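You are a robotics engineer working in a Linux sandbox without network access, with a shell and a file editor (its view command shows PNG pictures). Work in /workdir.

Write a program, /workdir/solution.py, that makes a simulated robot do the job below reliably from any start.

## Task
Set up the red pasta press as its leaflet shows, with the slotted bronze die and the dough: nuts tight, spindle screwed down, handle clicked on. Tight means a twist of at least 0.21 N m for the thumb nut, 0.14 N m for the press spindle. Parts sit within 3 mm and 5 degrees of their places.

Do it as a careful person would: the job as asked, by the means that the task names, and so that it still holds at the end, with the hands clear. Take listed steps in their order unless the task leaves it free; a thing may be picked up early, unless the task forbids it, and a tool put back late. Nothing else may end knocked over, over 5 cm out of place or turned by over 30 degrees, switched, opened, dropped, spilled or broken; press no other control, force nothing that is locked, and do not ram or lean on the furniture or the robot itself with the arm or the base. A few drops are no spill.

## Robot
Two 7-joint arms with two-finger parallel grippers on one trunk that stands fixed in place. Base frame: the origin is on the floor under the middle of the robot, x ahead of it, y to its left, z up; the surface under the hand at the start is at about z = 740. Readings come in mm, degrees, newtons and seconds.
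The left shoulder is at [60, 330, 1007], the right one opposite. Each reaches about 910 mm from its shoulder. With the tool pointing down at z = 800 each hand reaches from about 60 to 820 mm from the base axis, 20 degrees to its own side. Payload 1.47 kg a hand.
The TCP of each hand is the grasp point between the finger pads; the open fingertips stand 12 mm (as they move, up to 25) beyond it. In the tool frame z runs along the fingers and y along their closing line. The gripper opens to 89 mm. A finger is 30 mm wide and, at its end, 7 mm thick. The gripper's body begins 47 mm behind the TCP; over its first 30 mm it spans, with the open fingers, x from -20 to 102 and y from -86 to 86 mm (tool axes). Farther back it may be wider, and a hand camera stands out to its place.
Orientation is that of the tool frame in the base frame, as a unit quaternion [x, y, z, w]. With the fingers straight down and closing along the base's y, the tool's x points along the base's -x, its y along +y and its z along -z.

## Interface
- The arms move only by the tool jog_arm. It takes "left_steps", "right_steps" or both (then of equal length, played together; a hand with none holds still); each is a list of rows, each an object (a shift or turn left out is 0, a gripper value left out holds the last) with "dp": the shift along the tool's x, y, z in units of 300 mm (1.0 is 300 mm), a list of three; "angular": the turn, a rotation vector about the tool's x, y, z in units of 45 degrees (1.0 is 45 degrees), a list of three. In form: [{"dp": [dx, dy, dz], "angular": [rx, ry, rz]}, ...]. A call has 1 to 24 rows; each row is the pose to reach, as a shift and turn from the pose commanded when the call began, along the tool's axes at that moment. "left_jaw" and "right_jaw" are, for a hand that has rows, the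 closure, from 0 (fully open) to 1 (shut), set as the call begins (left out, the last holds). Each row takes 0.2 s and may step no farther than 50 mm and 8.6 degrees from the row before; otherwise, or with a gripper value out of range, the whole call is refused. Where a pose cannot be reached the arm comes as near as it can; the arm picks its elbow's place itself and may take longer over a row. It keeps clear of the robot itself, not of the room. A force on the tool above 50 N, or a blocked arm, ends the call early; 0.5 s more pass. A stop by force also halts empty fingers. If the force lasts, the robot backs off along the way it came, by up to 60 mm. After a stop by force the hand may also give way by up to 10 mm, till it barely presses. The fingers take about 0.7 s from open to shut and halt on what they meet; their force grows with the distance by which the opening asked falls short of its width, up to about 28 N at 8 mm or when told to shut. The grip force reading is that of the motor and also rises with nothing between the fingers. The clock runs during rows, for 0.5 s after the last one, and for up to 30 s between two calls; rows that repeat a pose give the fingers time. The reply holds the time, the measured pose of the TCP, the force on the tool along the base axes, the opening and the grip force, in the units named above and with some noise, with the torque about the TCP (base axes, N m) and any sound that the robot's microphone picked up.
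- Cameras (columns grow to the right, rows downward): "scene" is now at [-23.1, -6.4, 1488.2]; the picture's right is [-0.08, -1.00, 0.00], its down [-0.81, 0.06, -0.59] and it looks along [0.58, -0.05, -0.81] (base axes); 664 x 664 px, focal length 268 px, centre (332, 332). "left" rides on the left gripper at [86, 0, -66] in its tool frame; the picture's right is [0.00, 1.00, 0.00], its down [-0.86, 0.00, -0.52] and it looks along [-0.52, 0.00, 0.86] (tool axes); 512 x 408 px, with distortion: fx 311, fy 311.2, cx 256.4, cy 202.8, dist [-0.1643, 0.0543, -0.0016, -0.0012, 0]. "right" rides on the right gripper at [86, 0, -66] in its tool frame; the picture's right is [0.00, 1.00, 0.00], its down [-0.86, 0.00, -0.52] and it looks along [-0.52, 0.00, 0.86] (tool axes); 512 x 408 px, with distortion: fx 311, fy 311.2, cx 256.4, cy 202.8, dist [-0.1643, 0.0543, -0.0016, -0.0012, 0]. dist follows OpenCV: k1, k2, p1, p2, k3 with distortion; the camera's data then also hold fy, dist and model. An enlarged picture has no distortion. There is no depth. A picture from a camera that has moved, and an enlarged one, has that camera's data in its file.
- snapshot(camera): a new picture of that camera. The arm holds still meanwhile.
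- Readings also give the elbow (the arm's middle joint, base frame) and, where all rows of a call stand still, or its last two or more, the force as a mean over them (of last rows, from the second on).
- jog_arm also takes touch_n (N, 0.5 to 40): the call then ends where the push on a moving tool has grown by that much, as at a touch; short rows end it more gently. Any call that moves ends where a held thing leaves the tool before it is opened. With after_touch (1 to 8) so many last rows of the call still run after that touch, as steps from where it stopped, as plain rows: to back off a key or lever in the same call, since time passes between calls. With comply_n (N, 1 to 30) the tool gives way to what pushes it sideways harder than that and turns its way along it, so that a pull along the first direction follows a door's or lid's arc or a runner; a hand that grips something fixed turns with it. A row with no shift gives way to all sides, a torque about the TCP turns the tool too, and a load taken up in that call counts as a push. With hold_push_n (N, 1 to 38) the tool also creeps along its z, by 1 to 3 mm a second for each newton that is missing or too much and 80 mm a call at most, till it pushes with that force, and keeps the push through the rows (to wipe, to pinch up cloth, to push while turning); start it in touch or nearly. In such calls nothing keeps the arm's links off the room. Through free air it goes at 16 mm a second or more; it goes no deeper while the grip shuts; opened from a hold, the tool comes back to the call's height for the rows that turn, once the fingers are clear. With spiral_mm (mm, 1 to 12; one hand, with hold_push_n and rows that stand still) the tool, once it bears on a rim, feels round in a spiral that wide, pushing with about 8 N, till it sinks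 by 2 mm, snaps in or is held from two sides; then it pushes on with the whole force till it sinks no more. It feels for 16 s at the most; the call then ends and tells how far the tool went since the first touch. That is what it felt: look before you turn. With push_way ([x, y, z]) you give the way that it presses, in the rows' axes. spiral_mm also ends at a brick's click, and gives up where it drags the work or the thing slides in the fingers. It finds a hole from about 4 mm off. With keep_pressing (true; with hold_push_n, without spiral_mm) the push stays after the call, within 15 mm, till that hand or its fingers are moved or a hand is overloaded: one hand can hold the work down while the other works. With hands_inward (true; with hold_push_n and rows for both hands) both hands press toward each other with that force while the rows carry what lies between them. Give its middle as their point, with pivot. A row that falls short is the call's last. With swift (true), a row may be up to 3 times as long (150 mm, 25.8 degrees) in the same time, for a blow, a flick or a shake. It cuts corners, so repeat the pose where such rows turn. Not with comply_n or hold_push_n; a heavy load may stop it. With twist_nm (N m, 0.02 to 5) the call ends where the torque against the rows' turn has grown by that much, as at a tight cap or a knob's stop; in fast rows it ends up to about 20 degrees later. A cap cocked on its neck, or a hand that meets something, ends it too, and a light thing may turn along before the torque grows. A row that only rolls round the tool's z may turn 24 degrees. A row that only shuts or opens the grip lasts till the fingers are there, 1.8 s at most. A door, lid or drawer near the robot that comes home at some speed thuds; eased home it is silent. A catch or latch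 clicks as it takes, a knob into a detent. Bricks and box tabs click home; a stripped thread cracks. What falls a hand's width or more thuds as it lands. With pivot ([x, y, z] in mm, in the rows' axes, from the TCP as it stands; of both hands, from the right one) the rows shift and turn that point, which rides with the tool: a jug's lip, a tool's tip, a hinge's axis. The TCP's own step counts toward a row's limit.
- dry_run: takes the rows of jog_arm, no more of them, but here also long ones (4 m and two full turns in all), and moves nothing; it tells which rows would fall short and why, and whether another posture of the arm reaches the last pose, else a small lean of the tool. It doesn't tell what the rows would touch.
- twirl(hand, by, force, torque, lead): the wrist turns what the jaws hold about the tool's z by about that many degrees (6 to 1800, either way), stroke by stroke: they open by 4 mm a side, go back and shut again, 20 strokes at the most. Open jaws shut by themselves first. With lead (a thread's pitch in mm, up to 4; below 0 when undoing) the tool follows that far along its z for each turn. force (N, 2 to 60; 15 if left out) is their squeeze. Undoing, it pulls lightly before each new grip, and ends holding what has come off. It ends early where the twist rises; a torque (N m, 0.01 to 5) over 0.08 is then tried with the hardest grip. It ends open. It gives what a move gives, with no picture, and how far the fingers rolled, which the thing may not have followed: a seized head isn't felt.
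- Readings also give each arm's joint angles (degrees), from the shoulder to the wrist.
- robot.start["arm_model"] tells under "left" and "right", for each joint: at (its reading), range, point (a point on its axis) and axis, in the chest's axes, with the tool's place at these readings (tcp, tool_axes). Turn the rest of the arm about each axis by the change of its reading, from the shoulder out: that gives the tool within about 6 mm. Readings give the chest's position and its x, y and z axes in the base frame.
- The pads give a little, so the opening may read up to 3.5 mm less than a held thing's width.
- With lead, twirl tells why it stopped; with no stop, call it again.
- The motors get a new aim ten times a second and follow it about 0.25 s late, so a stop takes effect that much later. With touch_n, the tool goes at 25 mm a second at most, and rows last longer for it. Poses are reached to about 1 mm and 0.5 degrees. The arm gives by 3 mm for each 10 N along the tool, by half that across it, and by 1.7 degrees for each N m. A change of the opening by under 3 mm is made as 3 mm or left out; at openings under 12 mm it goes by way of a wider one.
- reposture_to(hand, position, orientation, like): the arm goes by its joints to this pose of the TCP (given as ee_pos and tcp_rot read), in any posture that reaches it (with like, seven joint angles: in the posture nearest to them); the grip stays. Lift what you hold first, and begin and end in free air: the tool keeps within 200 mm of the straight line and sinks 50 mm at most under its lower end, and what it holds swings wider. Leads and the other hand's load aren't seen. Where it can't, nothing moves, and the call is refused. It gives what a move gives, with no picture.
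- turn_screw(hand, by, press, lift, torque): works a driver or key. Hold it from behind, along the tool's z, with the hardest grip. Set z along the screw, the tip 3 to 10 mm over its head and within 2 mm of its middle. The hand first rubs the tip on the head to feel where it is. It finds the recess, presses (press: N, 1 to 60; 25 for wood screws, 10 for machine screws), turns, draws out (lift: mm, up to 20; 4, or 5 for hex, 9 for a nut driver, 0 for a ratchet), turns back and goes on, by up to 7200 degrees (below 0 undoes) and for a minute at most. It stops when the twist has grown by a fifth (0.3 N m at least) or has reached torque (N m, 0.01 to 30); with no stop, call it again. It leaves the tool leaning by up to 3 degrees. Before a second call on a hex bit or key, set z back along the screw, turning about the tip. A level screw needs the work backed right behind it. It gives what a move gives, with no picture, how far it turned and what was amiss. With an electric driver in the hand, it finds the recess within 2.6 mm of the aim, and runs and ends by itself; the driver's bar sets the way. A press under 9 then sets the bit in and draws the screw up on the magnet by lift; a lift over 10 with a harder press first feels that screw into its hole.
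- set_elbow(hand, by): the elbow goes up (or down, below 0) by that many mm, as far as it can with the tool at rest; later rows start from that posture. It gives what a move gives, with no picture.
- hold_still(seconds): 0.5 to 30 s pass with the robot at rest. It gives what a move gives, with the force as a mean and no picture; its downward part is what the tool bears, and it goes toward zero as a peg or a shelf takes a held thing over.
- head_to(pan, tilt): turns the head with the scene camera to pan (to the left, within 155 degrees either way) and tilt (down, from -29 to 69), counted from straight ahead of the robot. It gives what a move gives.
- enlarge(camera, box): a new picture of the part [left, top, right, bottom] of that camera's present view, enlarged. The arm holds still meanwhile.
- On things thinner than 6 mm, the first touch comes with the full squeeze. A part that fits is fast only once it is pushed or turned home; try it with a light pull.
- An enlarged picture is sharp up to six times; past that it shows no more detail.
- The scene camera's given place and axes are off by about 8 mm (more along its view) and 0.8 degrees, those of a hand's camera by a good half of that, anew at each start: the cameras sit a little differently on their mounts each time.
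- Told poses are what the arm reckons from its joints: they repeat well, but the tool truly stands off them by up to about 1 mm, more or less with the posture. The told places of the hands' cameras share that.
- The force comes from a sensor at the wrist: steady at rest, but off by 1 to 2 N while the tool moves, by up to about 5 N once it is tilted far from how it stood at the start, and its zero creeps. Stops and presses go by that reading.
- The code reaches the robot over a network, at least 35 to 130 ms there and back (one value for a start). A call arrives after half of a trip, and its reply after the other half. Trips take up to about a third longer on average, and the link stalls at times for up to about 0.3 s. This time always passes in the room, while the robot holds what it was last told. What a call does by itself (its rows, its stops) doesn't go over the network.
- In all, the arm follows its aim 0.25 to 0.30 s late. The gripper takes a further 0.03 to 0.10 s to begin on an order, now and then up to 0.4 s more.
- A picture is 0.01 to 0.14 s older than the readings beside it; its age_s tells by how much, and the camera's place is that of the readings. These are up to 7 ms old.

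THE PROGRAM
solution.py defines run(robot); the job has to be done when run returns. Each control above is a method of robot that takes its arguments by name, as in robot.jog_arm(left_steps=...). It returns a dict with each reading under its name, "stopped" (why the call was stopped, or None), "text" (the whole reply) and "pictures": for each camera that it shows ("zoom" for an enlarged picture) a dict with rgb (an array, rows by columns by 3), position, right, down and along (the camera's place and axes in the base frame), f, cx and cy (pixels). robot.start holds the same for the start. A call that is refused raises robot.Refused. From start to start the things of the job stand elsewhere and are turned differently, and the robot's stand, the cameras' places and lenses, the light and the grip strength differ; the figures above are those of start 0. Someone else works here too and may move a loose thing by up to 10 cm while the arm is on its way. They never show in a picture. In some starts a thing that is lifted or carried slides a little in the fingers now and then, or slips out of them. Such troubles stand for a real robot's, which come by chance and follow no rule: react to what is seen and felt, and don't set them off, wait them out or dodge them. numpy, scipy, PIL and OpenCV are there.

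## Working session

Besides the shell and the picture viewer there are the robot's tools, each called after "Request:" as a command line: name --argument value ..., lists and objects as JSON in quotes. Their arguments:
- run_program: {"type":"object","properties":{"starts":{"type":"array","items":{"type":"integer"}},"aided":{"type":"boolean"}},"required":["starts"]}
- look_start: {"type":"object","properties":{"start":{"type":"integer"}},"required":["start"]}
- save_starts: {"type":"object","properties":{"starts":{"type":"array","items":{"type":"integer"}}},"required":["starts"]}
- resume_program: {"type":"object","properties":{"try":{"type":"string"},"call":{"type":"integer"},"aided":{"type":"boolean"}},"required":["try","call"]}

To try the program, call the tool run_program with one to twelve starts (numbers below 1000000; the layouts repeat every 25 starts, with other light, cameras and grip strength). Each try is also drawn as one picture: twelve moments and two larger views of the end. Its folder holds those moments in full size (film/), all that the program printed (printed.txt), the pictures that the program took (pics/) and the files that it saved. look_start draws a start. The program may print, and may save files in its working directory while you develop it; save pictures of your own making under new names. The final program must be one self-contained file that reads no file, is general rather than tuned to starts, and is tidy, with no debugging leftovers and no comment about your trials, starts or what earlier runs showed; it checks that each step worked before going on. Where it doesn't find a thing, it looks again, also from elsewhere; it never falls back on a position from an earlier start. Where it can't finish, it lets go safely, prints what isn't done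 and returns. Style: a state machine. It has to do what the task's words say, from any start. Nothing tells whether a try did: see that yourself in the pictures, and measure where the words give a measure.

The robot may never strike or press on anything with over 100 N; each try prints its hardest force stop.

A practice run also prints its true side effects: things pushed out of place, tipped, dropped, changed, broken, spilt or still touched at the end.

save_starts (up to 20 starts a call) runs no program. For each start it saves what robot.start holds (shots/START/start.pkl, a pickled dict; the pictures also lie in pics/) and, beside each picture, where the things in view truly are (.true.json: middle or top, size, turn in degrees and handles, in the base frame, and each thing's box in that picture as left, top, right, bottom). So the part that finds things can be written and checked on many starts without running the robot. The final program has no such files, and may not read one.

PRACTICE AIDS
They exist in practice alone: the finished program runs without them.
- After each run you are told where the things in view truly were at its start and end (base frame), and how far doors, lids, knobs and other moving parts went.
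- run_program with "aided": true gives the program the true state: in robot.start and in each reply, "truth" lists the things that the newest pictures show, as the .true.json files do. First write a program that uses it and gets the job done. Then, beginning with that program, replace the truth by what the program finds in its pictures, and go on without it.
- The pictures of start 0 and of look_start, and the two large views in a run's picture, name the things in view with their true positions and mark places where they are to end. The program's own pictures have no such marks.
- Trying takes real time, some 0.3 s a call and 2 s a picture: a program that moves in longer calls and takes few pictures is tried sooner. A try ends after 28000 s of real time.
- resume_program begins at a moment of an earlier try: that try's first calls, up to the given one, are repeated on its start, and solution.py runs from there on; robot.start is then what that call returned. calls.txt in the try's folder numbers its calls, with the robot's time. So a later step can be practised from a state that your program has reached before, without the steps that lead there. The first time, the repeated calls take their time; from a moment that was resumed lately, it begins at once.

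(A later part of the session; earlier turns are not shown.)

```bash
cd /workdir/dev; cat src/40_arm.py src/45_table.py
```

```text
# ---------------------------------------------------------------- the arms

DOWN = pose(turn=(0, 180, 0))


def tool_pose(coords):
    """The tool's pose from its position, its lean about x and y, and its yaw."""
    return pose(coords[:3], (*coords[3:5], 0)) @ spun(coords[5]) @ DOWN


def gap(A, B):
    """The distance and the angle between two poses."""
    return norm(A[:3, 3] - B[:3, 3]), norm(turn_of(inv(A) @ B))


class Arm:
    """One arm with its gripper and camera."""

    UPPER, FORE, WRIST, OFFSET = 297.7, 351.2, 247.0, 76.0
    SPAN, THICK = 644.0, 62.0
    AT_EASE = [0, -28, 0, 117, 0, 92, 0]

    def __init__(self, robot, side):
        self.robot, self.side, self.sign = robot, side, 1 if side == 'left' else -1
        self.shoulder = np.add(robot.start['chest position'], (60, 330 * self.sign, 0))
        self.other_shoulder = self.shoulder - (0, 660 * self.sign, 0)
        self.camera = Camera()
        self.heard, self.balks = '', []
        self.note(robot.start)
        self.aim = self.tcp

    def note(self, reply):
        turn = Rotation.from_quat(reply[self.side + '_tcp_rot']).as_rotvec(degrees=True)
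        self.tcp = pose(reply[self.side + '_ee_pos'], turn)
        self.width = reply[self.side + '_gripper_width']
        self.grips_something = reply[self.side + '_finger_force'] > 1 and self.width > 5
        self.force, self.torque = np.array(reply[self.side + '_force']), np.array(reply[self.side + '_torque'])
        self.joints = reply[self.side + '_joint angles']
        self.heard += ''.join(line for line in reply['text'].splitlines() if line.startswith('heard'))
        self.reply = reply  # dev

    def twist(self, T):
        """The torque on the tool about the vertical through T, in N m."""
        return (self.torque + np.cross((self.tcp - T)[:3, 3] / 1000, self.force))[2]

    def contact(self, force, torque):
        """The point at which the hand touches, judged by what was added to this force and torque."""
        force, torque = self.force - force, self.torque - torque
        points = moved(self.tcp, hand_points(round(self.width)))
        miss = norm(np.cross(points - self.tcp[:3, 3], force) - 1000 * torque) / max(norm(force), 1.0)
        return points[np.argmin(miss + points[:, 2] / 2)]

    def wrist(self, T):
        return T[:3, 3] - self.WRIST * T[:3, 2]

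    def forearm(self, T):
        """For a tool pose: the wrist joint's place, seen from the shoulder, and the forearm's direction."""
        z, line = T[:3, 2], self.wrist(T) - self.shoulder
        line = line - self.OFFSET * unit(line - (line @ z) * z)
        span = norm(line)
        droop = np.arccos(min(1.0, (span ** 2 + self.FORE ** 2 - self.UPPER ** 2) / (2 * span * self.FORE)))
        slope = np.arcsin(line[2] / span) - droop
        return line, np.append(unit(line[:2]) * np.cos(slope), np.sin(slope))

    def posture(self, T):
        """For a tool pose: the reach to spare, the wrist's roll, and its bend down from the forearm."""
        line, way = self.forearm(T)
        bend = np.degrees(np.arcsin(way[2]) - np.arcsin(T[2, 2].clip(-1, 1)))
        return self.SPAN - norm(line), heading(-way @ T[:3, :2]) % 360, bend

    def clearance(self, T, points, obstacles, enough=15.0):
        """How far these points of the tool, its wrist and the forearm keep from the obstacles."""
        line, way = self.forearm(T)
        bones = np.vstack([moved(T, np.outer((-195, -225, -255), UP)),
                           self.shoulder + line - np.outer((0, 50, 100, 150, 200), way)])
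        return min(obstacles.clearance(moved(T, points), enough),
                   obstacles.clearance(bones, enough + self.THICK) - self.THICK)

    def reaches(self, T):
        spare, roll, bend = self.posture(T)
        return spare >= 0 and 22 < roll < 338 and bend > 10 and norm(self.wrist(T) - self.other_shoulder) > 300

    def balks_near(self, T):
        """How often the arm has fallen short of a pose like T."""
        return sum(norm(self.wrist(T) - self.wrist(other)) < 60 for other in self.balks)

    def within_reach(self, T):
        """T, leaned away from the shoulder as far as the reach demands."""
        outward = unit(np.cross(T[:3, 3] - self.shoulder, UP))
        for _ in range(12):
            spare = self.posture(T)[0]
            if spare >= 0:
                break
            T = about(T[:3, 3], outward * (0.1 - spare / 4.5)) @ T
        return T

    def coords(self, T):
        """Position, lean and yaw of T, the yaw counted on without a jump inside the wrist's range."""
        lean = swing(-UP, T[:3, 2])
        yaw = heading(-(pose(turn=-lean) @ T)[:3, 0])
        rough = heading(T[:3, 3] - self.shoulder) + self.posture(T)[1]
        return np.r_[T[:3, 3], lean[:2], rough + (yaw - rough + 180) % 360 - 180]

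    def play(self, poses, opening=None, **options):
        """Runs the tool through the poses. Tells whether a touch or a twist ended the move."""
        if opening is not None:
            options[self.side + '_jaw'] = float(np.clip(1 - opening / OPEN, 0, 1))
        poses, held = list(poses) + [poses[-1]] * 2, self.width
        while poses:
            part, poses = poses[:20], poses[20:]
            steps = [inv(self.aim) @ T for T in part]
            rows = [{'dp': (S[:3, 3] / 300).tolist(), 'angular': (turn_of(S) / 45).tolist()} for S in steps]
            reply = self.robot.jog_arm(**{self.side + '_steps': rows}, **options)
            self.note(reply)
            stop, self.aim = reply['stopped'] or '', self.tcp
            if 'asked' in stop:
                return True
            if 'left the tool' in stop and (opening is not None or abs(self.width - held) < 3):
                log('   false alarm', self.width)  # dev
                poses = part[1 + np.argmin([sum(gap(self.tcp, T)) for T in part]):] + poses
            elif stop or 'short by' in reply['text']:
                log('   text:', [l for l in reply['text'].splitlines() if not l.startswith(('left_', 'right_', 'chest', 'head '))], self.joints)  # dev
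                self.balks += [] if 'left the tool' in stop else (part + poses)[-1:]
                raise Trouble(stop or 'the arm fell short')
            elif poses:
                self.aim = part[-1]
        return False

    def straight(self, goal, step=12.0, **options):
        """Moves along a line, by at most step mm a row."""
        distance, angle = gap(self.aim, goal)
        start, end = self.coords(self.aim), self.coords(goal)
        shares = np.linspace(0, 1, int(max(distance / step, angle / min(step / 2, 7.0))) + 2)[1:]
        return self.play([tool_pose(start + share * (end - start)) for share in shares], **options)

    def settle_on(self, goal):
        """Takes out what is left between the tool and a goal close by."""
        for _ in range(3):
            distance, angle = gap(self.tcp, goal)
            if distance < 0.25 and angle < 0.25:
                break
            self.straight(goal, 5.0)

    def set_jaws(self, opening):
        self.play([self.aim] * 2, opening)

    def is_twisted(self):
        """Whether the elbow has wandered far to one side."""
        return abs(self.joints[2]) > 35

    def untwist(self):
        turn = Rotation.from_matrix(self.tcp[:3, :3]).as_quat()
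        self.note(self.robot.reposture_to(hand=self.side, position=self.tcp[:3, 3].tolist(),
                                          orientation=turn.tolist(), like=self.AT_EASE))
        self.aim = self.tcp

    def view(self, picture):
        return View(picture, self.camera, self.tcp, self.width)

    def look(self):
        return self.view(self.robot.snapshot(camera=self.side)['pictures'][self.side])

    def look_closer(self, wide, points, margin=8.0):
        """An enlarged view of the part of the wide view that holds these points."""
        uv = wide.project(points)
        border = margin * wide.focal[0] / norm(points.mean(0) - wide.eye)
        low = np.clip(uv.min(0) - border, 0, wide.size - 60)
        high = np.clip(uv.max(0) + border, low + 60, wide.size)
        reply = self.robot.enlarge(camera=self.side, box=np.r_[low, high].astype(int).tolist())
        return self.view(reply['pictures']['zoom'])


# ---------------------------------------------------------------- the table

SHAPES = {'press': PRESS, 'block': BLOCK, 'spare die': SPARE_DIE, 'die': DIE, 'bridge': BRIDGE,
          'piston': PISTON, 'handle': HANDLE, 'first nut': NUT, 'second nut': NUT, 'dough': DOUGH,
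          'barrel': BARREL, 'spindle': SPINDLE}
# The heights at which a thing can rest, and how many places are tried on each.
FLOORS = ((TABLE, 20), (TABLE + 26, 5), (TABLE + 11.5, 3), (TABLE + 74, 3), (TABLE + 79, 3), (TABLE + 189, 3))
RESTING = (3, 3, 0, 0, 0, 3)
LEANING = (3, 3, 3, 6, 6, 4)
LIKELY, PLAIN, SURE = 0.07, 0.1, 0.15


def best_of(hits):
    """The best of these (score, pose) pairs."""
    return max(hits, key=lambda hit: hit[0], default=(0.0, None))


class Table:
    """What is known about the things on the table."""

    def __init__(self):
        self.things, self.scores = {}, {}
        self.fixed = [box((100, 1200), (-900, 900), (TABLE - 200, TABLE))]
        self.grid, self.clutter = Atlas([]), None
        self.bumps = []  # Where a hand has met something unseen.
        self.first_views = []

    def solids(self, *without):
        return [s for name, T in self.things.items() if name not in without for s in SHAPES[name].at(T)]

    def obstacles(self, *without):
        return Solids(self.fixed + self.solids(*without))

    def learn(self, cameras, views):
        """From a first survey: the cameras' errors, the press, and the leaflets behind it."""
        for camera in cameras:
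            calibrate_by_fingers(camera, [view for view in views if view.camera is camera])
        points = calibrate_by_features(cameras, views)
        top = np.mgrid[330:600:15, -120:220:15, TABLE:TABLE + 1].reshape(3, -1).T
        for camera in cameras:
            camera.cast = np.median(np.vstack([sample(view.tones(), view.project(top))[view.shows(top)]
                                               for view in views if view.camera is camera]), axis=0)
        self.first_views = views
        self.find('press', Atlas(views))
        if 'press' not in self.things:
            raise Trouble('the press is not to be seen')
        self.fixed[1:] = backdrop(points[(points[:, 0] > self.things['press'][0, 3] + 60)
                                         & (points[:, 2] > TABLE + 30) & (norm(points) < 1800)])

    def refine(self, cameras, views):
        """Corrects the cameras' errors on the things that were found."""
        names = [name for name in self.things if SHAPES[name] is not SPINDLE]
        things = [[SHAPES[name], self.things[name]] for name in names]
        calibrate_by_shapes(cameras, views, things)
        self.things.update({name: T for name, (_, T) in zip(names, things)})

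    def with_things(self, **things):
        """The table as it will be once these things have these poses."""
        future = copy.copy(self)
        future.things = {**self.things, **things}
        return future

    def take_stock(self, views, keep):
        """Finds everything anew, except the things to keep."""
        self.things = {name: self.things[name] for name in keep}
        atlas = Atlas(views, self.solids())
        for name in SHAPES:
            if name not in keep:
                self.find(name, atlas)
        busy = np.maximum(atlas.level(TABLE)['busy'], atlas.level(TABLE + 15)['busy']) > 0.5
        busy &= atlas.distances(TABLE + 10, Solids(self.solids()), 15) >= 15
        self.clutter = distance_transform_edt(~binary_opening(busy, np.ones((7, 7)))) * Atlas.CELL

    def find(self, name, atlas):
        """Looks for a thing in every way that it can rest, on the table and on other things."""
        self.things.pop(name, None)
        shape, views, others, obstacles = SHAPES[name], atlas.views, self.solids(), self.obstacles()

        def rated(T, doubt):
            T = fit(views, shape, T, doubt, others)
            overlap = -obstacles.clearance(moved(T, shape.hull))
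            score = match(views, shape, T, others) * (1 if overlap < 3 else 0.6 if overlap < 13 else 0)
            return score * np.interp(abs(T[1, 3]), (450, 700), (1, 0.6)), T  # Parts seldom roll far.

        @functools.lru_cache(maxsize=None)
        def room(floor):
            return atlas.room_on(floor, obstacles)

        def candidates(rest, floor, count):
            return [T for _, T in atlas.candidates(shape, rest, floor, room(floor), count)] if room(floor).any() else []

        best, found = 0.0, None
        for tilt, (floor, count) in itertools.product(shape.rests + shape.propped, FLOORS):
            for k, T in enumerate(candidates(shape.resting(tilt), floor, count)):
                best, found = best_of([(best, found), rated(T, RESTING)])
                if k >= 2 and best > SURE:
                    break
            if best > SURE:
                break
        leaning = [] if best > SURE else [T for rest in shape.leanings() for T in candidates(rest, TABLE, 3)]
        tries = []
        if found is not None:
            tries += [(rated(T, RESTING), 1.15) for T in shape.rivals(found)]
            leaning.append(found)
        leaning = sorted((rated(T, LEANING) for T in leaning), key=lambda hit: -hit[0])[:4]
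        first = best  # dev
        tries += [(best_of(rated(rated(T, LEANING)[1], LEANING) for _, T in leaning), 1.4)]
        for (score, T), margin in tries:
            if score > margin * best:
                best, found = score, T
        if found is not None: log('  found', name, best, moved(found, shape.middle), found[:3, 2], first, np.array([t[0][0] for t in tries]))  # dev
        self.scores[name] = best
        if best > LIKELY:
            self.things[name] = found

    def find_by_change(self, name, views):
        """Takes a faint thing to be where the pictures have changed most in its favour since the first survey."""
        shape, others = SHAPES[name], self.solids(name)
        change = Change(views, self.first_views, others)
        room = change.room_on(TABLE, self.obstacles(name))
        rests = [shape.resting(tilt) for tilt in shape.rests + shape.propped] + shape.leanings()
        hits = sorted((hit for rest in rests for hit in change.candidates(shape, rest, TABLE, room, 2)),
                      key=lambda hit: -hit[0])
        fits = [fit(views, shape, fit(views, shape, T, LEANING, others), LEANING, others)
                for gain, T in hits[:16] if gain > max(0.3, 0.6 * hits[0][0])]
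        score, found = best_of((match(views, shape, T, others), T) for T in fits)
        if fits: log('  change', name, hits[0][0], score, moved(found, shape.middle), found[:3, 2])  # dev
        if score > LIKELY / 2:
            self.scores[name], self.things[name] = score, found

    def from_clutter(self, points):
        """How far the low ones of these points keep from things of unknown shape."""
        cells = np.rint((points[points[:, 2] < TABLE + 40, :2] - self.grid.low) / Atlas.CELL).astype(int)
        return self.clutter[tuple(np.clip(cells, 0, self.grid.size - 1).T)].min(initial=99.0)

    def free_spot(self, name):
        """The roomiest place on the table that both hands reach with ease."""
        places = self.grid.places()
        room = np.minimum(self.clutter, self.grid.distances(TABLE + 10, Solids(self.solids(name)), 110))
        room = np.minimum(room, 110) - 0.05 * norm(places - (450, 0))
        room[(np.abs(places - (440, 0)) > (90, 150)).any(-1)] = -99
        return np.append(places.reshape(-1, 2)[room.argmax()], TABLE)


def backdrop(points):
    """A slab behind the plane that most of these points lie on, from the rightmost of them on."""
    if len(points) < 30:
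        return []
    trios = points[np.random.default_rng(0).integers(len(points), size=(300, 3))]
    normals = unit(np.cross(trios[:, 1] - trios[:, 0], trios[:, 2] - trios[:, 0]))
    close = np.abs(np.einsum('tni,ti->tn', points - trios[:, :1], normals)) < 4
    inliers = points[close[np.argmax(close.sum(1) * (np.abs(normals[:, 0]) > 0.5))]]
    normal = np.linalg.svd(inliers - inliers.mean(0), full_matrices=False)[2][2]
    face = pose(inliers.mean(0), swing((1, 0, 0), normal * np.sign(normal[0])))
    return [box((0, 200), (moved(inv(face), inliers)[:, 1].min() - 15, 800), (-200, 240)).at(face)]
```

```bash
cd /workdir/dev; cat src/50_plan.py; cat rec.py hooks.py exp_truth.py; ls /workdir/runs | tail -30
```

```text
# ---------------------------------------------------------------- planning

Hold = collections.namedtuple('Hold', 'cost part opening')
Transfer = collections.namedtuple('Transfer', 'cost arm grip pick place')
Route = collections.namedtuple('Route', 'rows room')
BACK = 45.0
MOST_LEAN = 60.0


def lean_of(T):
    return np.degrees(np.arccos(np.clip(-T[..., 2, 2], -1, 1)))


def tilt_of(T):
    return 180 - lean_of(T)


def lean_cost(lean):
    return lean / 15 + max(0, lean - 50) / 2


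def stroke_room(arm, part, grip, most=300):
    """How far the arm can turn a part clockwise from this pose."""
    for angle in range(10, most + 1, 10):
        if not arm.reaches(part @ spun(-angle) @ grip.tool):
            return angle - 10
    return most


class Station:
    """A place where a part is taken or left. It rates the ways of holding the part there.

    rise: how far the part has to go straight up. turn: the clockwise turn that is wanted there.
    margin: the room that the hand must keep; below 0 it may brush past things.
    """

    def __init__(self, table, name, poses, rise=20.0, turn=0, margin=1.2):
        self.table, self.poses, self.rise, self.turn, self.margin = table, np.array(poses), rise, turn, margin
        self.obstacles, self.tilt = table.obstacles(name), tilt_of(self.poses[0])
        self.leans, self.known = {}, {}

    def least_cost(self, grip):
        key = grip.tool.tobytes()
        if key not in self.leans:
            self.leans[key] = lean_of(self.poses @ grip.tool).min()
        return lean_cost(self.leans[key]) if self.leans[key] < MOST_LEAN else np.inf

    def best(self, arm, grip):
        """The best hold with this arm and grip; its cost is infinite if there is none."""
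        key = arm.side, grip.tool.tobytes()
            best = Hold(np.inf, None, None)
            for cost, k in sorted((self.ease(arm, grip, part), k) for k, part in enumerate(self.poses)):
                for play, extra in ((16, 0.0), (7, 0.8)):
                    if cost + extra < best.cost:
                        opening = min(grip.width + play, OPEN)
                        total = cost + extra + self.tightness(arm, self.poses[k] @ grip.tool, grip.width, opening)
                        best = Hold(total, self.poses[k], opening) if total < best.cost else best
            self.known[key] = best

    def ease(self, arm, grip, part):
        """The cost of the arm's posture."""
        tool = part @ grip.tool
        top = raised(self.rise) @ tool
        if lean_of(tool) > MOST_LEAN or not (arm.reaches(tool) and arm.reaches(top)):
            return np.inf
        spare, roll, _ = arm.posture(top)
        cost = lean_cost(lean_of(tool)) + max(0, 12 - spare) / 8 + 6 * arm.balks_near(tool)
        if self.turn:
            room = stroke_room(arm, part, grip, self.turn)
            return cost + 3 * (1 - room / self.turn) if room >= 40 else np.inf
        return cost + abs(roll - 180) / 300

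    def tightness(self, arm, tool, width, opening):
        """The cost of what stands near the hand as it comes, shuts and goes."""
        shut, wide = hand_points(round(width)), hand_points(round(opening))
        if min(arm.clearance(tool, points, self.obstacles, 2) for points in (shut, wide)) < self.margin:
            return np.inf
        way = [(arm.within_reach(tool @ raised(-back)), wide) for back in (10, 25, BACK)]
        way += [(arm.within_reach(raised(up) @ tool), shut) for up in (12, 30, 60)]
        room = min(arm.clearance(T, points, self.obstacles, 10) for T, points in way)
        if room < self.margin + 0.8:
            return np.inf
        hand = moved(tool, wide)
        bumps = sum(Solids([bump]).clearance(hand) < 1 for bump in self.table.bumps)
        return (10 - room) / 2 + max(0, 8 - self.table.from_clutter(hand)) / 4 + 10 * bumps


def plan_transfer(arms, choices, stations, limit=60.0):
    """The cheapest arm and grip that do at all these stations, with their holds, or None."""
    best = None
    for grip, arm in itertools.product(choices, arms):
        costs, holds = [station.least_cost(grip) for station in stations], []
        for k, station in enumerate(stations):
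            if grip.cost + sum(costs) < limit:
                holds.append(station.best(arm, grip))
                costs[k] = holds[k].cost
        if grip.cost + sum(costs) < limit:
            limit = grip.cost + sum(costs)
            best = Transfer(limit, arm, grip, holds[0], holds[-1])
    return best


def cheapest(transfers):
    return min(filter(None, transfers), key=lambda transfer: transfer.cost, default=None)


def source(table, name, **options):
    """The station where a part lies now."""
    return Station(table, name, SHAPES[name].alike(table.things[name]), **options)


def stopovers(table, name, tilts, drop=0.0):
    """Stations for laying a part down on a free spot, or drop above it, at these tilts and in every direction."""
    shape, spot = SHAPES[name], pose(table.free_spot(name) + drop * UP)
    return [Station(table, name, shape.alike(spot @ spun(yaw) @ shape.resting(tilt))) for tilt in tilts
            for yaw in range(0, 360 if tilt % 180 else 180 if shape.folds else 1, 30)]


def headroom(T, points):
    """How far these points of the tool are above whatever may have been put on the table unseen."""
    return moved(T, points)[:, 2].min() - TABLE - 85


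def sweep(arm, start, goal, points, obstacles):
    """Rows from start to goal, shorter where it is tight, and the least clearance on the way."""
    first, last = arm.coords(start), arm.coords(goal)
    length = max(norm((last - first)[:3]), 6 * norm((last - first)[3:]), 1e-3)
    share, rows, rooms = 0.0, [start], [arm.clearance(start, points, obstacles, 35)]
    while share < 1:
        step = np.clip(1.2 * min(rooms[-1], headroom(rows[-1], points) + 20), 6, 42) / length
        for _ in range(8):
            T = arm.within_reach(tool_pose(first + min(1.0, share + step) * (last - first)))
            if gap(rows[-1], T)[1] < 7.5:
                break
            step *= 0.7
        share += step
        rows.append(T)
        rooms.append(arm.clearance(T, points, obstacles, 35))
    return Route(rows, min(rooms))


def joined(*routes):
    return Route(routes[0].rows[:1] + [T for route in routes for T in route.rows[1:]], min(r.room for r in routes))


def arch(arm, goal, points, obstacles):
    """Rows that go up, across and down to the goal, no higher than needed to pass well clear."""
    start, spans = arm.aim, []
    far = max(norm((goal - start)[:2, 3]), 2 * gap(start, goal)[1]) > 30
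    lowest = max(T[2, 3] - far * min(0, headroom(T, points)) for T in (start, goal))
    for height in np.arange(lowest, max(lowest + 1, 1150), 25):
        over_start, over_goal = (arm.within_reach(raised(height - T[2, 3]) @ T) for T in (start, goal))
        spans.append(sweep(arm, over_start, over_goal, points, obstacles))
        if spans[-1].room >= 20:
            break
    across = max(spans, key=lambda span: span.room)
    return joined(sweep(arm, start, across.rows[0], points, obstacles), across,
                  sweep(arm, across.rows[-1], goal, points, obstacles))


def plan_route(arm, goal, points, obstacles, laden):
    """Rows to the goal. A laden hand rather comes in from the side than over the top of the press."""
    best = arch(arm, goal, points, obstacles)
    if best.room < min(0.0, arm.clearance(arm.aim, points, obstacles) - 2):
        log('   route', best.room)  # dev
        raise Trouble('there is no clear way')

    def effort(route):
        places = np.array(route.rows)[:, :3, 3]
        return places[:, 2].max() + 0.1 * norm(np.diff(places, axis=0)).sum()

    inner = arm.within_reach(raised(10) @ goal)
    if laden and max(T[2, 3] for T in best.rows) > inner[2, 3] + 40:
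        for offset in circle(120, 60)[0]:
            entry = sweep(arm, arm.within_reach(pose(offset) @ inner), inner, points, obstacles)
            if entry.room > 5.5 and arm.reaches(entry.rows[0]):
                route = joined(arch(arm, entry.rows[0], points, obstacles), entry,
                               sweep(arm, inner, goal, points, obstacles))
                if route.room > min(5.5, best.room - 0.5) and effort(route) < effort(best):
                    best = route
    return best.rows


from dv import *
import zlib,functools
def solids(l): return [Solid(*x) for x in l]
@functools.lru_cache(None)
def pics(run):
    out={}
    for f in sorted(glob.glob(f'/workdir/runs/{run}/pics/*.png')):
        out[zlib.crc32(np.array(Image.open(f).convert('RGB')).tobytes())]=f
    return out
def records(run,state=None,name=None,first=True):
    R=pickle.load(open(f'/workdir/runs/{run}/rec.pkl','rb')); out=[]; seen=set()
    for r in R:
        if (state and r['state'] not in state.split(',')) or (name and r['name'] not in name.split(',')): continue
        k=(r['views'][0][0],r['state'],r['name'])
        if first and k in seen: continue
        seen.add(k); r['run']=run; out.append(r)
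    return out
def views(r):
    vs=[]
    for h,e,c,f,*w in r['views']:
        C=cam(e); C.cast=c; p=data.load(pics(r['run'])[h])
        if w: v=View(p,C,f,w[0])
        else: v=mk(p,C,base=vs[0] if vs else None); v.fingers=solids(f)
        v.file=pics(r['run'])[h]; vs.append(v)
    return vs
def draw(r,T=None,k=-1,S=1,gain=1.0,label=''):
    v=views(r)[k]; im=np.ascontiguousarray(overlay(v,[(SHAPES[r['name']],r['out'] if T is None else T)],S,gain,solids(r['others'])))
    cv2.putText(im,f"{r['run'][4:]} {r['state'][:7]} {r['t']:.0f} {label}",(4,16),0,.55,(0,255,255),1,cv2.LINE_AA); return im
import pickle, zlib, traceback
MOST_TROUBLES = 6
REC, _fit = [], fit
def _sol(ss): return [(s.place, s.half, s.colour, s.is_round, s.bore) for s in ss]
def fit(views, shape, T, doubt, others=(), axes=np.eye(4), reach=4.0):
    out = _fit(views, shape, T, doubt, others, axes, reach)
    if len(views) <= 3 and shape in SHAPES.values():
        REC.append(dict(state=traceback.extract_stack()[-2].name.replace('tried', 'measure_grip'), name=[k for k, v in SHAPES.items() if v is shape][0], T=T, out=out,
            doubt=doubt, others=_sol(others), axes=axes, reach=reach, t=ROBOT.t,
            views=[(zlib.crc32(np.ascontiguousarray(v.rgb).tobytes()), np.r_[v.camera.shift, v.camera.turn], v.camera.cast, v.tool, v.width) for v in views]))
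    return out
class Spy:
    def __init__(self, robot): self.robot, self.start, self.Refused, self.n, self.t = robot, robot.start, robot.Refused, 0, 0
    def __getattr__(self, name):
        def call(**k):
            self.n += 1; r = getattr(self.robot, name)(**k); self.t = r.get('t', self.t); return r
        return call
_out = open('log.txt', 'w')
def log(*a):
    _out.write(' '.join(str(np.round(np.asarray(x, float), 2).tolist() if isinstance(x, (np.ndarray, float, np.floating)) else x) for x in a) + ('' if str(a[0]).startswith(' ') else f'  [call {ROBOT.n}]') + '\n'); _out.flush()
_print = print
def print(*a): log('  !!', *a); _print('%.0f' % ROBOT.t, *a)
def run(robot):
    global ROBOT
    ROBOT = Spy(robot); ROBOT.start.setdefault('chest position', (0.1, -0.1, 1007.2))
    try: Job(ROBOT).run()
    except Exception: log('  !! CRASH', traceback.format_exc()); _print('CRASH (see log.txt)')
    finally: pickle.dump(REC, open('rec.pkl', 'wb'))
STEPS[4:] = []
_look = Arm.look
def look(self):
    r = self.robot.snapshot(camera=self.side)
    if TRACE: log('   truth', *[f"{t['name'].split()[-1]} {t.get('centre'), t.get('tilt')}" for t in (r.get('truth') or []) if any(k in t['name'] for k in ('bronze', 'barrel', 'piston', 'pasta dough')) and t.get('centre', (0, 0, 0))[2] > 810])
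    return self.view(r['pictures'][self.side])
Arm.look = look
TRACE = True
037_start107
037_start108
038_start103
038_start105
038_start109
038_start110
038_start111
038_start112
039_start109
039_start110
039_start111
039_start125
039_start127
039_start129
040_start126
040_start128
040_start130
040_start131
040_start132
040_start133
041_start132
041_start134
041_start135
041_start136
041_start137
041_start154
042_start125
042_start130
042_start134
042_start136
```

```bash
cd /workdir/dev; sed -n 1,330p src/60_job.py
```

```text
# ---------------------------------------------------------------- the job

# A part is centred on its guide, x aside. Heights of its foot over the table: where it meets
# the press (entry), below which it is safely in (inside), where the hand leaves it (set), and
# where it sits in the end (home). A thread has a lead, and the twist at which it is tight.
Step = collections.namedtuple('Step', 'name guide x entry inside set home spots lead twist', defaults=(0, 0))
# Grips of another width than a part's first only serve to get it out of a tight place or the right way up.
BARREL_SPOTS = [(raised(50), 49, (14, 6), 0), (raised(8), 58, (8,), 4)]
PISTON_SPOTS = [(raised(22), 20, (4, 2, 0, -2), 0), (raised(5), 41, (3, 1), 3)]
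NUT_SPOTS = [(raised(8), 28, (5.5, 3.5, 1.5, -0.5), 0), (raised(6), 28, (2.5, 1), 4),
             (pose((0, 0, 7.5), (90, 0, 0)), 15, (5, 1), 5)]
BRIDGE_SPOTS = (
    [(pose((x, 0, 7)), 28, (5, 3, 1, -1), (x / 22) ** 2) for x in (0, -20, 20, -40, 40, -58, 58)]
    + [(pose((x, 0, 7), (90, 0, 0)), 14, (-4,), 3 + abs(x) / 20) for x in (0, -30, 30)])
SPINDLE_SPOTS = (
    [(raised(57), 28, (10, 7, 5, 3, 1.5), 0), (raised(28), 12, (5, 3), 3)]
    + [(pose((x, 0, z), (side, 0, 0)), width, depths, 3 + abs(x) / 8) for x in (0, -8, 8) for side in (90, -90)
       for z, width, depths in ((38, 76, (4, 1, -1.5)), (57, 14, (-7,)))]
    + [(pose((0, 0, 57), (skew, 0, 0)), 32, (7, 3), 4 + abs(skew) / 10) for skew in (15, -15, 28, -28)])
HANDLE_SPOTS = (
    [(raised(12), 26, (8, 5, 2), 0)]
    + [(pose((0, 0, 3), (0, 0, yaw)), 26, (2.5,), 4) for yaw in range(30, 180, 30)]
    + [(pose((x, 0, 20.3), (roll, 0, 0)), 18, (3, -1), x / 8) for x in (32, 44) for roll in range(0, 360, 12)])
STEPS = [
    Step('die', 'press', 0, 79, 76.5, 74, 74, [(raised(12), 50, (5, 3, 1), 0)]),
    Step('barrel', 'die', 0, 92, 85, 82, 82, BARREL_SPOTS),
    Step('dough', 'barrel', 0, 157, 147, 128, 92, [(raised(40), 39, (8, 4, 0), 0)]),
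    Step('piston', 'barrel', 0, 157, 144, 142, 142, PISTON_SPOTS),
    Step('bridge', 'press', 0, 201, 178, 175, 175, BRIDGE_SPOTS),
    Step('first nut', 'press', POST, 201, 200, 197, 189, NUT_SPOTS, 1.25, 0.21),
    Step('second nut', 'press', -POST, 201, 200, 197, 189, NUT_SPOTS, 1.25, 0.21),
    Step('spindle', 'bridge', 0, 189, 189, 186, 170.5, SPINDLE_SPOTS, 4.0, 0.14),
    Step('handle', 'spindle', 0, 246, 241, 237, 235, HANDLE_SPOTS),
]
DOUGH_SQUEEZE = 33.5
# Camera places, yaws and leans of the left hand's survey and wider search; the right hand mirrors them.
SURVEY = [((400, 80, 1160), 10, 0), ((540, 30, 1160), 90, -10), ((450, 190, 1140), 170, -31),
          ((690, 190, 1145), 170, -31), ((690, 10, 1145), 150, -31), ((500, 0, 1140), 170, -25),
          ((600, 300, 1130), 270, 0)]
SEARCH = [((x, y, 1140), 170, lean) for y in (200, 440, 660) for x, lean in ((470, 0), (500, -31), (700, -31))]
# Where to aim next when a part lands on a rim: along and across the camera's line of sight.
AIMS = [(0, 0), (1.2, 0), (-1.2, 0), (0, 1.2), (0, -1.2), (2.4, 0), (-2.4, 0),
        (1.5, 1.5), (-1.5, -1.5), (1.5, -1.5), (-1.5, 1.5)]
# How far a part may be off in the fingers: along the tool's axes, and about its x and y.
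AS_GRIPPED = (2, 1.5, 0, 0.3, 1)
SLID = (2, 1.5, 2, 0.3, 3)
SEEN = 0.08
MOST_TROUBLES, MOST_FETCHES = 8, 14


@functools.lru_cache(maxsize=None)
def grips_for(name):
    return grips(SHAPES[name], next(step.spots for step in STEPS if step.name == name))


class Job:
    """The state machine. Each state is a method that returns the next state."""

    def __init__(self, robot):
        self.faults = (Trouble, robot.Refused)
        self.arms = [Arm(robot, 'left'), Arm(robot, 'right')]
        self.table = Table()
        self.done, self.fastened = 0, False
        self.name, self.arm = STEPS[0].name, self.arms[0]
        self.grip = self.transfer = self.then = None
        self.troubles = self.fetches = self.surveys = 0

    def run(self):
        state = self.survey
        while state:
            log(max(a.reply['t'] for a in self.arms), state.__name__, self.name)  # dev
            try:
                state = state()
            except self.faults as trouble:
                print(f'{self.name}: {trouble}')
                self.troubles += 1
                state = self.recover if self.troubles < MOST_TROUBLES else self.give_up

    @property
    def step(self):
        return STEPS[self.done]

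    @property
    def shape(self):
        return SHAPES[self.name]

    @property
    def is_loose(self):
        """Whether the part still has to be screwed tight or clicked on."""
        return not self.fastened and (self.step.lead or self.shape is HANDLE)

    def choices(self, name):
        """The grips for a part. After repeated troubles, others than the plainest get their turn."""
        dice = np.random.default_rng(self.fetches)
        return [grip._replace(cost=grip.cost + 2 * max(0, self.troubles - 1) * dice.random())
                for grip in grips_for(name)]

    def firm_choices(self):
        """The grips that are fit for setting the present part in."""
        return [grip for grip in self.choices(self.step.name) if grip.width == self.step.spots[0][1]]

    def goal(self, step, height, guide=None):
        """The pose of a part in the press, with its foot at this height."""
        things = self.table.things
        guide = things[step.guide] if guide is None else guide
        yaw = heading((guide if step.guide == 'press' else things['press'])[:, 0])
        return pose((*guide[:2, 3], TABLE + height), (0, 0, yaw)) @ pose((step.x, 0, 0))

    def press_station(self):
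        step = self.step
        return Station(self.table, step.name, self.shape.alike(self.goal(step, step.set)),
                       step.entry + 12 - step.set, turn=90 if step.lead else 0)

    def sits(self, part, highest):
        """Whether this pose of the present part is upright in its place, its foot no higher than that."""
        step = self.step
        offsets = [(inv(self.goal(step, 0)) @ T) for T in self.shape.alike(part)]
        offset = max(offsets, key=lambda T: T[0, 0])
        return (norm(moved(offset, self.shape.middle)[:2]) < 4 and step.home - 2.5 < offset[2, 3] < highest + 2.5
                and tilt_of(offset) < (5 if self.shape in (DIE, BRIDGE) else 12)
                and (not self.shape.folds or abs(heading(offset[:, 0])) < 4.5))

    def held_pose(self):
        return self.arm.tcp @ inv(self.grip.tool)

    def travel(self, arm, goal, opening=None):
        """Takes a hand, with what it holds, to a goal clear of everything. The fingers open only there."""
        laden = self.grip is not None and arm is self.arm
        widen = opening is not None and opening > arm.width + 1
        points = hand_points(round(arm.width if opening is None or widen else opening))
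        if laden:
            points = np.vstack([points, moved(inv(self.grip.tool), self.shape.hull)])
        rows = plan_route(arm, arm.within_reach(goal), points, self.table.obstacles(*[self.name] * laden), laden)
        if laden: log('   carry', len(rows), max(T[2, 3] for T in rows) - goal[2, 3])  # dev
        arm.play(rows[1:], None if widen else opening)
        if widen:
            arm.set_jaws(opening)

    def park(self, arm):
        goal = tool_pose((400, 540 * arm.sign, 1130, 0, 0, 180))
        if gap(arm.tcp, goal)[0] > 20:
            self.travel(arm, goal)
        if arm.is_twisted():
            log('   untwist', arm.side, arm.joints)  # dev
            arm.untwist()

    def use(self, arm):
        """Makes this the working arm, with the other one out of the way."""
        self.park(self.arms[arm is self.arms[0]])
        self.arm = arm
        if arm.is_twisted():
            self.park(arm)

    def photograph(self, stands):
        """Both hands' views from these stands, a little shifted each time."""
        views, shift = [], 25 * np.array([np.sin(self.surveys * 2.4), np.sin(self.surveys * 1.3), self.done > 6])
        self.surveys += 1
        for arm in self.arms:
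            self.use(arm)
            for place, yaw, pitch in stands:
                T = spun(yaw * arm.sign) @ pose(turn=(0, -pitch, 0)) @ DOWN
                self.travel(arm, pose(np.multiply(place, (1, arm.sign, 1)) + shift - moved(T, CAMERA)) @ T, OPEN)
                views.append(arm.look())
        return views

    def close_views(self, *things):
        """A wide and an enlarged view of these (shape, pose) pairs from where the hand is."""
        wide = self.arm.look()
        return [wide, self.arm.look_closer(wide, np.vstack([moved(T, shape.hull) for shape, T in things]))]

    def grasp(self, hold, grip):
        """Comes down over the part from BACK above it and shuts the fingers. Gives the grip that it got."""
        arm, tool = self.arm, hold.part @ grip.tool
        arm.straight(arm.within_reach(tool @ raised(-BACK + 8)), 8.0)
        free = arm.force, arm.torque
        if arm.straight(tool, 4.0, touch_n=4):
            if gap(arm.tcp, tool)[0] > 3.5:
                x, y, z = arm.contact(*free)
                log('   bump', x, y, z, gap(arm.tcp, tool)[0], arm.force - free[0], arm.torque - free[1], arm.tcp[:3, 3])  # dev
                self.table.bumps.append(rod(25, (TABLE - 10, z), at=(x, y)))
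                self.let_go(hold.opening)
                raise Trouble('the fingers met something on the way in')
            arm.straight(raised(1.5) @ arm.tcp)
        grip = grip._replace(tool=inv(hold.part) @ arm.tcp)
        arm.set_jaws(DOUGH_SQUEEZE if self.shape is DOUGH else 0)
        log('   grasp', gap(arm.tcp, tool)[0], 'w', arm.width, arm.reply[arm.side + '_finger_force'], arm.force)  # dev
        if not self.holds(grip):
            self.let_go(hold.opening)
            raise Trouble('the fingers did not shut on it')
        return grip

    def holds(self, grip):
        return (self.arm.grips_something or self.shape is DOUGH) and -7 < self.arm.width - grip.width < 3

    def let_go(self, opening):
        """Opens the fingers and draws them back; the part stays where it is."""
        self.grip = None
        self.arm.set_jaws(opening)
        self.arm.straight(self.arm.within_reach(self.arm.tcp @ raised(-BACK)), 8.0)

    def measure_grip(self, views):
        """Finds how the part sits in the fingers, where it may have slid. Tells whether it was made out."""
        shape, tool, others = self.shape, self.arm.tcp, self.table.solids(self.name)
        believed, rolls = self.held_pose(), (0, -5, 5) if shape is HANDLE else (0,)

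        def tried(T, doubt, reach):
            T = fit(views, shape, T, (*doubt, 0.3 + max(rolls) / 2), others, tool, reach)
            return edge_score(views[1:], shape, T, others), T

        there = self.holds(self.grip)
        if shape is DOUGH and not self.arm.grips_something:  # It yields, so the fingers may not feel it.
            there = match(views[1:], shape, tried(believed, (3, 3, 3, 1, 4), 5.0)[1]) > LIKELY
        if not there:
            self.grip = None
            raise Trouble('it has slipped out of the fingers')
        if shape is DOUGH:  # Squeezed, it no longer has its exact shape.
            return True
        first, part = best_of(tried(believed @ spun(roll), AS_GRIPPED, 2.5) for roll in rolls)
        score = first
        for tilt, slide, roll in itertools.product((0, -10, 10, -22, 22), (0, 6, 12), rolls):
            start = raised(-slide) @ about(moved(tool, (0, 0, 15)), tool[:3, 1] * tilt) @ believed @ spun(roll)
            other_score, other = tried(start, SLID, 4.0)
            if other_score > max(score, 1.25 * first) + abs(tilt) / 1000:
                score, part = other_score, other
        log('   in hand', first, score, (moved(part, shape.middle) - moved(believed, shape.middle)) @ tool[:3, :3], turn_of(part @ inv(believed)) @ tool[:3, :3], 'w', self.arm.width, self.arm.force)  # dev
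        if score > SEEN:
            self.grip = self.grip._replace(tool=inv(part) @ tool)
        return score > SEEN

    def lower(self, tool):
        """Lowers the part to this tool pose, against some friction once it has entered. Tells whether it is in."""
        step, arm = self.step, self.arm
        free, near = arm.force, raised(step.entry + 3 - step.set) @ tool
        beyond = 0 if self.shape in (DOUGH, PISTON) else 8 if step.lead else 3

        def foot():
            return self.held_pose()[2, 3] - TABLE

        def load():
            return (arm.force - free)[2]

        arm.settle_on(raised(9) @ near)
        if not arm.straight(near, 3.0, touch_n=3):
            arm.settle_on(near)
            arm.straight(raised(-beyond) @ tool, 2.0, touch_n=3)
        log('   touch', foot() - step.set, arm.force - free)  # dev
        for _ in range(0 if self.shape is DOUGH or foot() > step.entry - 1.2 else 16):
            if foot() < step.set + 0.8 or load() > (4 if step.lead else 14):
                break
            arm.straight(raised(-min(foot() - step.set + 0.5, 2.5)) @ arm.aim)
            log('   press', foot() - step.set, arm.force - free)  # dev
        if not step.lead:
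            return foot() < step.inside
        self.stroke(self.held_pose(), self.grip, 90)
        turned_in = foot()
        for _ in range(10):  # A thread that has caught resists a light pull.
            if load() < -7 or foot() > turned_in + 3:
                break
            arm.straight(raised(2.5) @ arm.aim)
            log('   pull', foot() - step.set, arm.force - free)  # dev
        return load() < -7

    def in_press(self, views, others):
        """The pose of the present part if the views show it in its place or stuck on its way there, else None."""
        step, shape = self.step, self.shape
        flips = [about(shape.middle, (tilt, 0, 0)) for tilt in {0} | {180} & set(shape.rests)]
        starts = [self.goal(step, height) @ flip for height in np.arange(step.home, step.entry + 4, 4) for flip in flips]
        starts += [self.goal(step, max(step.home, step.entry - 12)) @ pose(turn=lean) for lean in circle(22, 11)[0]]
        tries = [fit(views, shape, T, LEANING, others, reach=reach) for T in starts for reach in (4.0, 11.0)]
        score, part = best_of((match(views, shape, T, others), T) for T in tries)
        log('  in press', score, part[:3, 3] - self.goal(step, step.home)[:3, 3], part[:3, 2])  # dev
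        return part if score > (LIKELY / 2 if shape is DOUGH else SURE) else None

    def accept(self, part):
        """Takes the present step as done, with its part at this pose, and gives the next state."""
        self.table.things[self.step.name] = part
        self.done, self.fastened = self.done + 1, False
        self.troubles = self.fetches = 0
        for memory in [self.table.bumps] + [arm.balks for arm in self.arms]:
            memory.clear()
        return self.choose if self.done < len(STEPS) else self.finish

    def way_aside(self, name, limit=60.0):
        """The easiest way to bring a part to a roomier spot, or None."""
        if norm(self.table.free_spot(name)[:2] - self.table.things[name][:2, 3]) < 50:
            return None
        here = source(self.table, name)
        return cheapest(plan_transfer(self.arms, self.choices(name), [here, stop], limit)
                        for stop in stopovers(self.table, name, SHAPES[name].rests))

    def way_down(self):
        """The easiest way to lay the held part on the table, or None."""
        return cheapest(plan_transfer([self.arm], [self.grip], [stop])
                        for stop in stopovers(self.table, self.name, self.shape.rests + self.shape.teeters))

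    def start(self, name, transfer, then):
        """Sets out to carry a part."""
        self.name, self.transfer, self.then = name, transfer, then
        t = transfer  # dev
        log('   plan', name, t.arm.side, then.__name__, 'cost', float(t.grip.cost), t.pick.cost, t.place.cost, 'w', t.grip.width, t.pick.opening, t.place.opening, t.arm.coords(t.pick.part @ t.grip.tool).round(), t.arm.coords(t.place.part @ t.grip.tool).round())  # dev
        return self.fetch

    # The states.

    def survey(self):
        """Photographs the table from many sides and finds all that is loose on it."""
        table, step = self.table, self.step
        views = self.photograph(SURVEY)
        self.name = step.name
        cameras, keep = [arm.camera for arm in self.arms], ['press'] + [step.name for step in STEPS[:self.done]]
        if 'press' not in table.things:
            table.learn(cameras, views)
            table.take_stock(views, keep)
            table.refine(cameras, views)
            log('  cameras', *[np.r_[c.shift, c.turn] for c in cameras], self.table.things['press'][:3, 3], heading(self.table.things['press'][:, 0]))  # dev
            return self.search
        part = self.in_press(views, [s for name in keep for s in SHAPES[name].at(table.things[name])])
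        if part is not None:
            table.things[step.name], table.scores[step.name] = part, SURE
            keep.append(step.name)
        table.take_stock(views, keep)
        if part is None or not self.sits(part, step.set):
            return self.search
        self.fastened = self.fastened and self.sits(part, step.home)
        return self.fasten if self.is_loose else self.accept(part)

    def search(self):
        """Looks again, also farther out, for the parts that are missing or were barely made out."""
        table = self.table
        missing = [step.name for step in STEPS[self.done:] if table.scores[step.name] < PLAIN]
```

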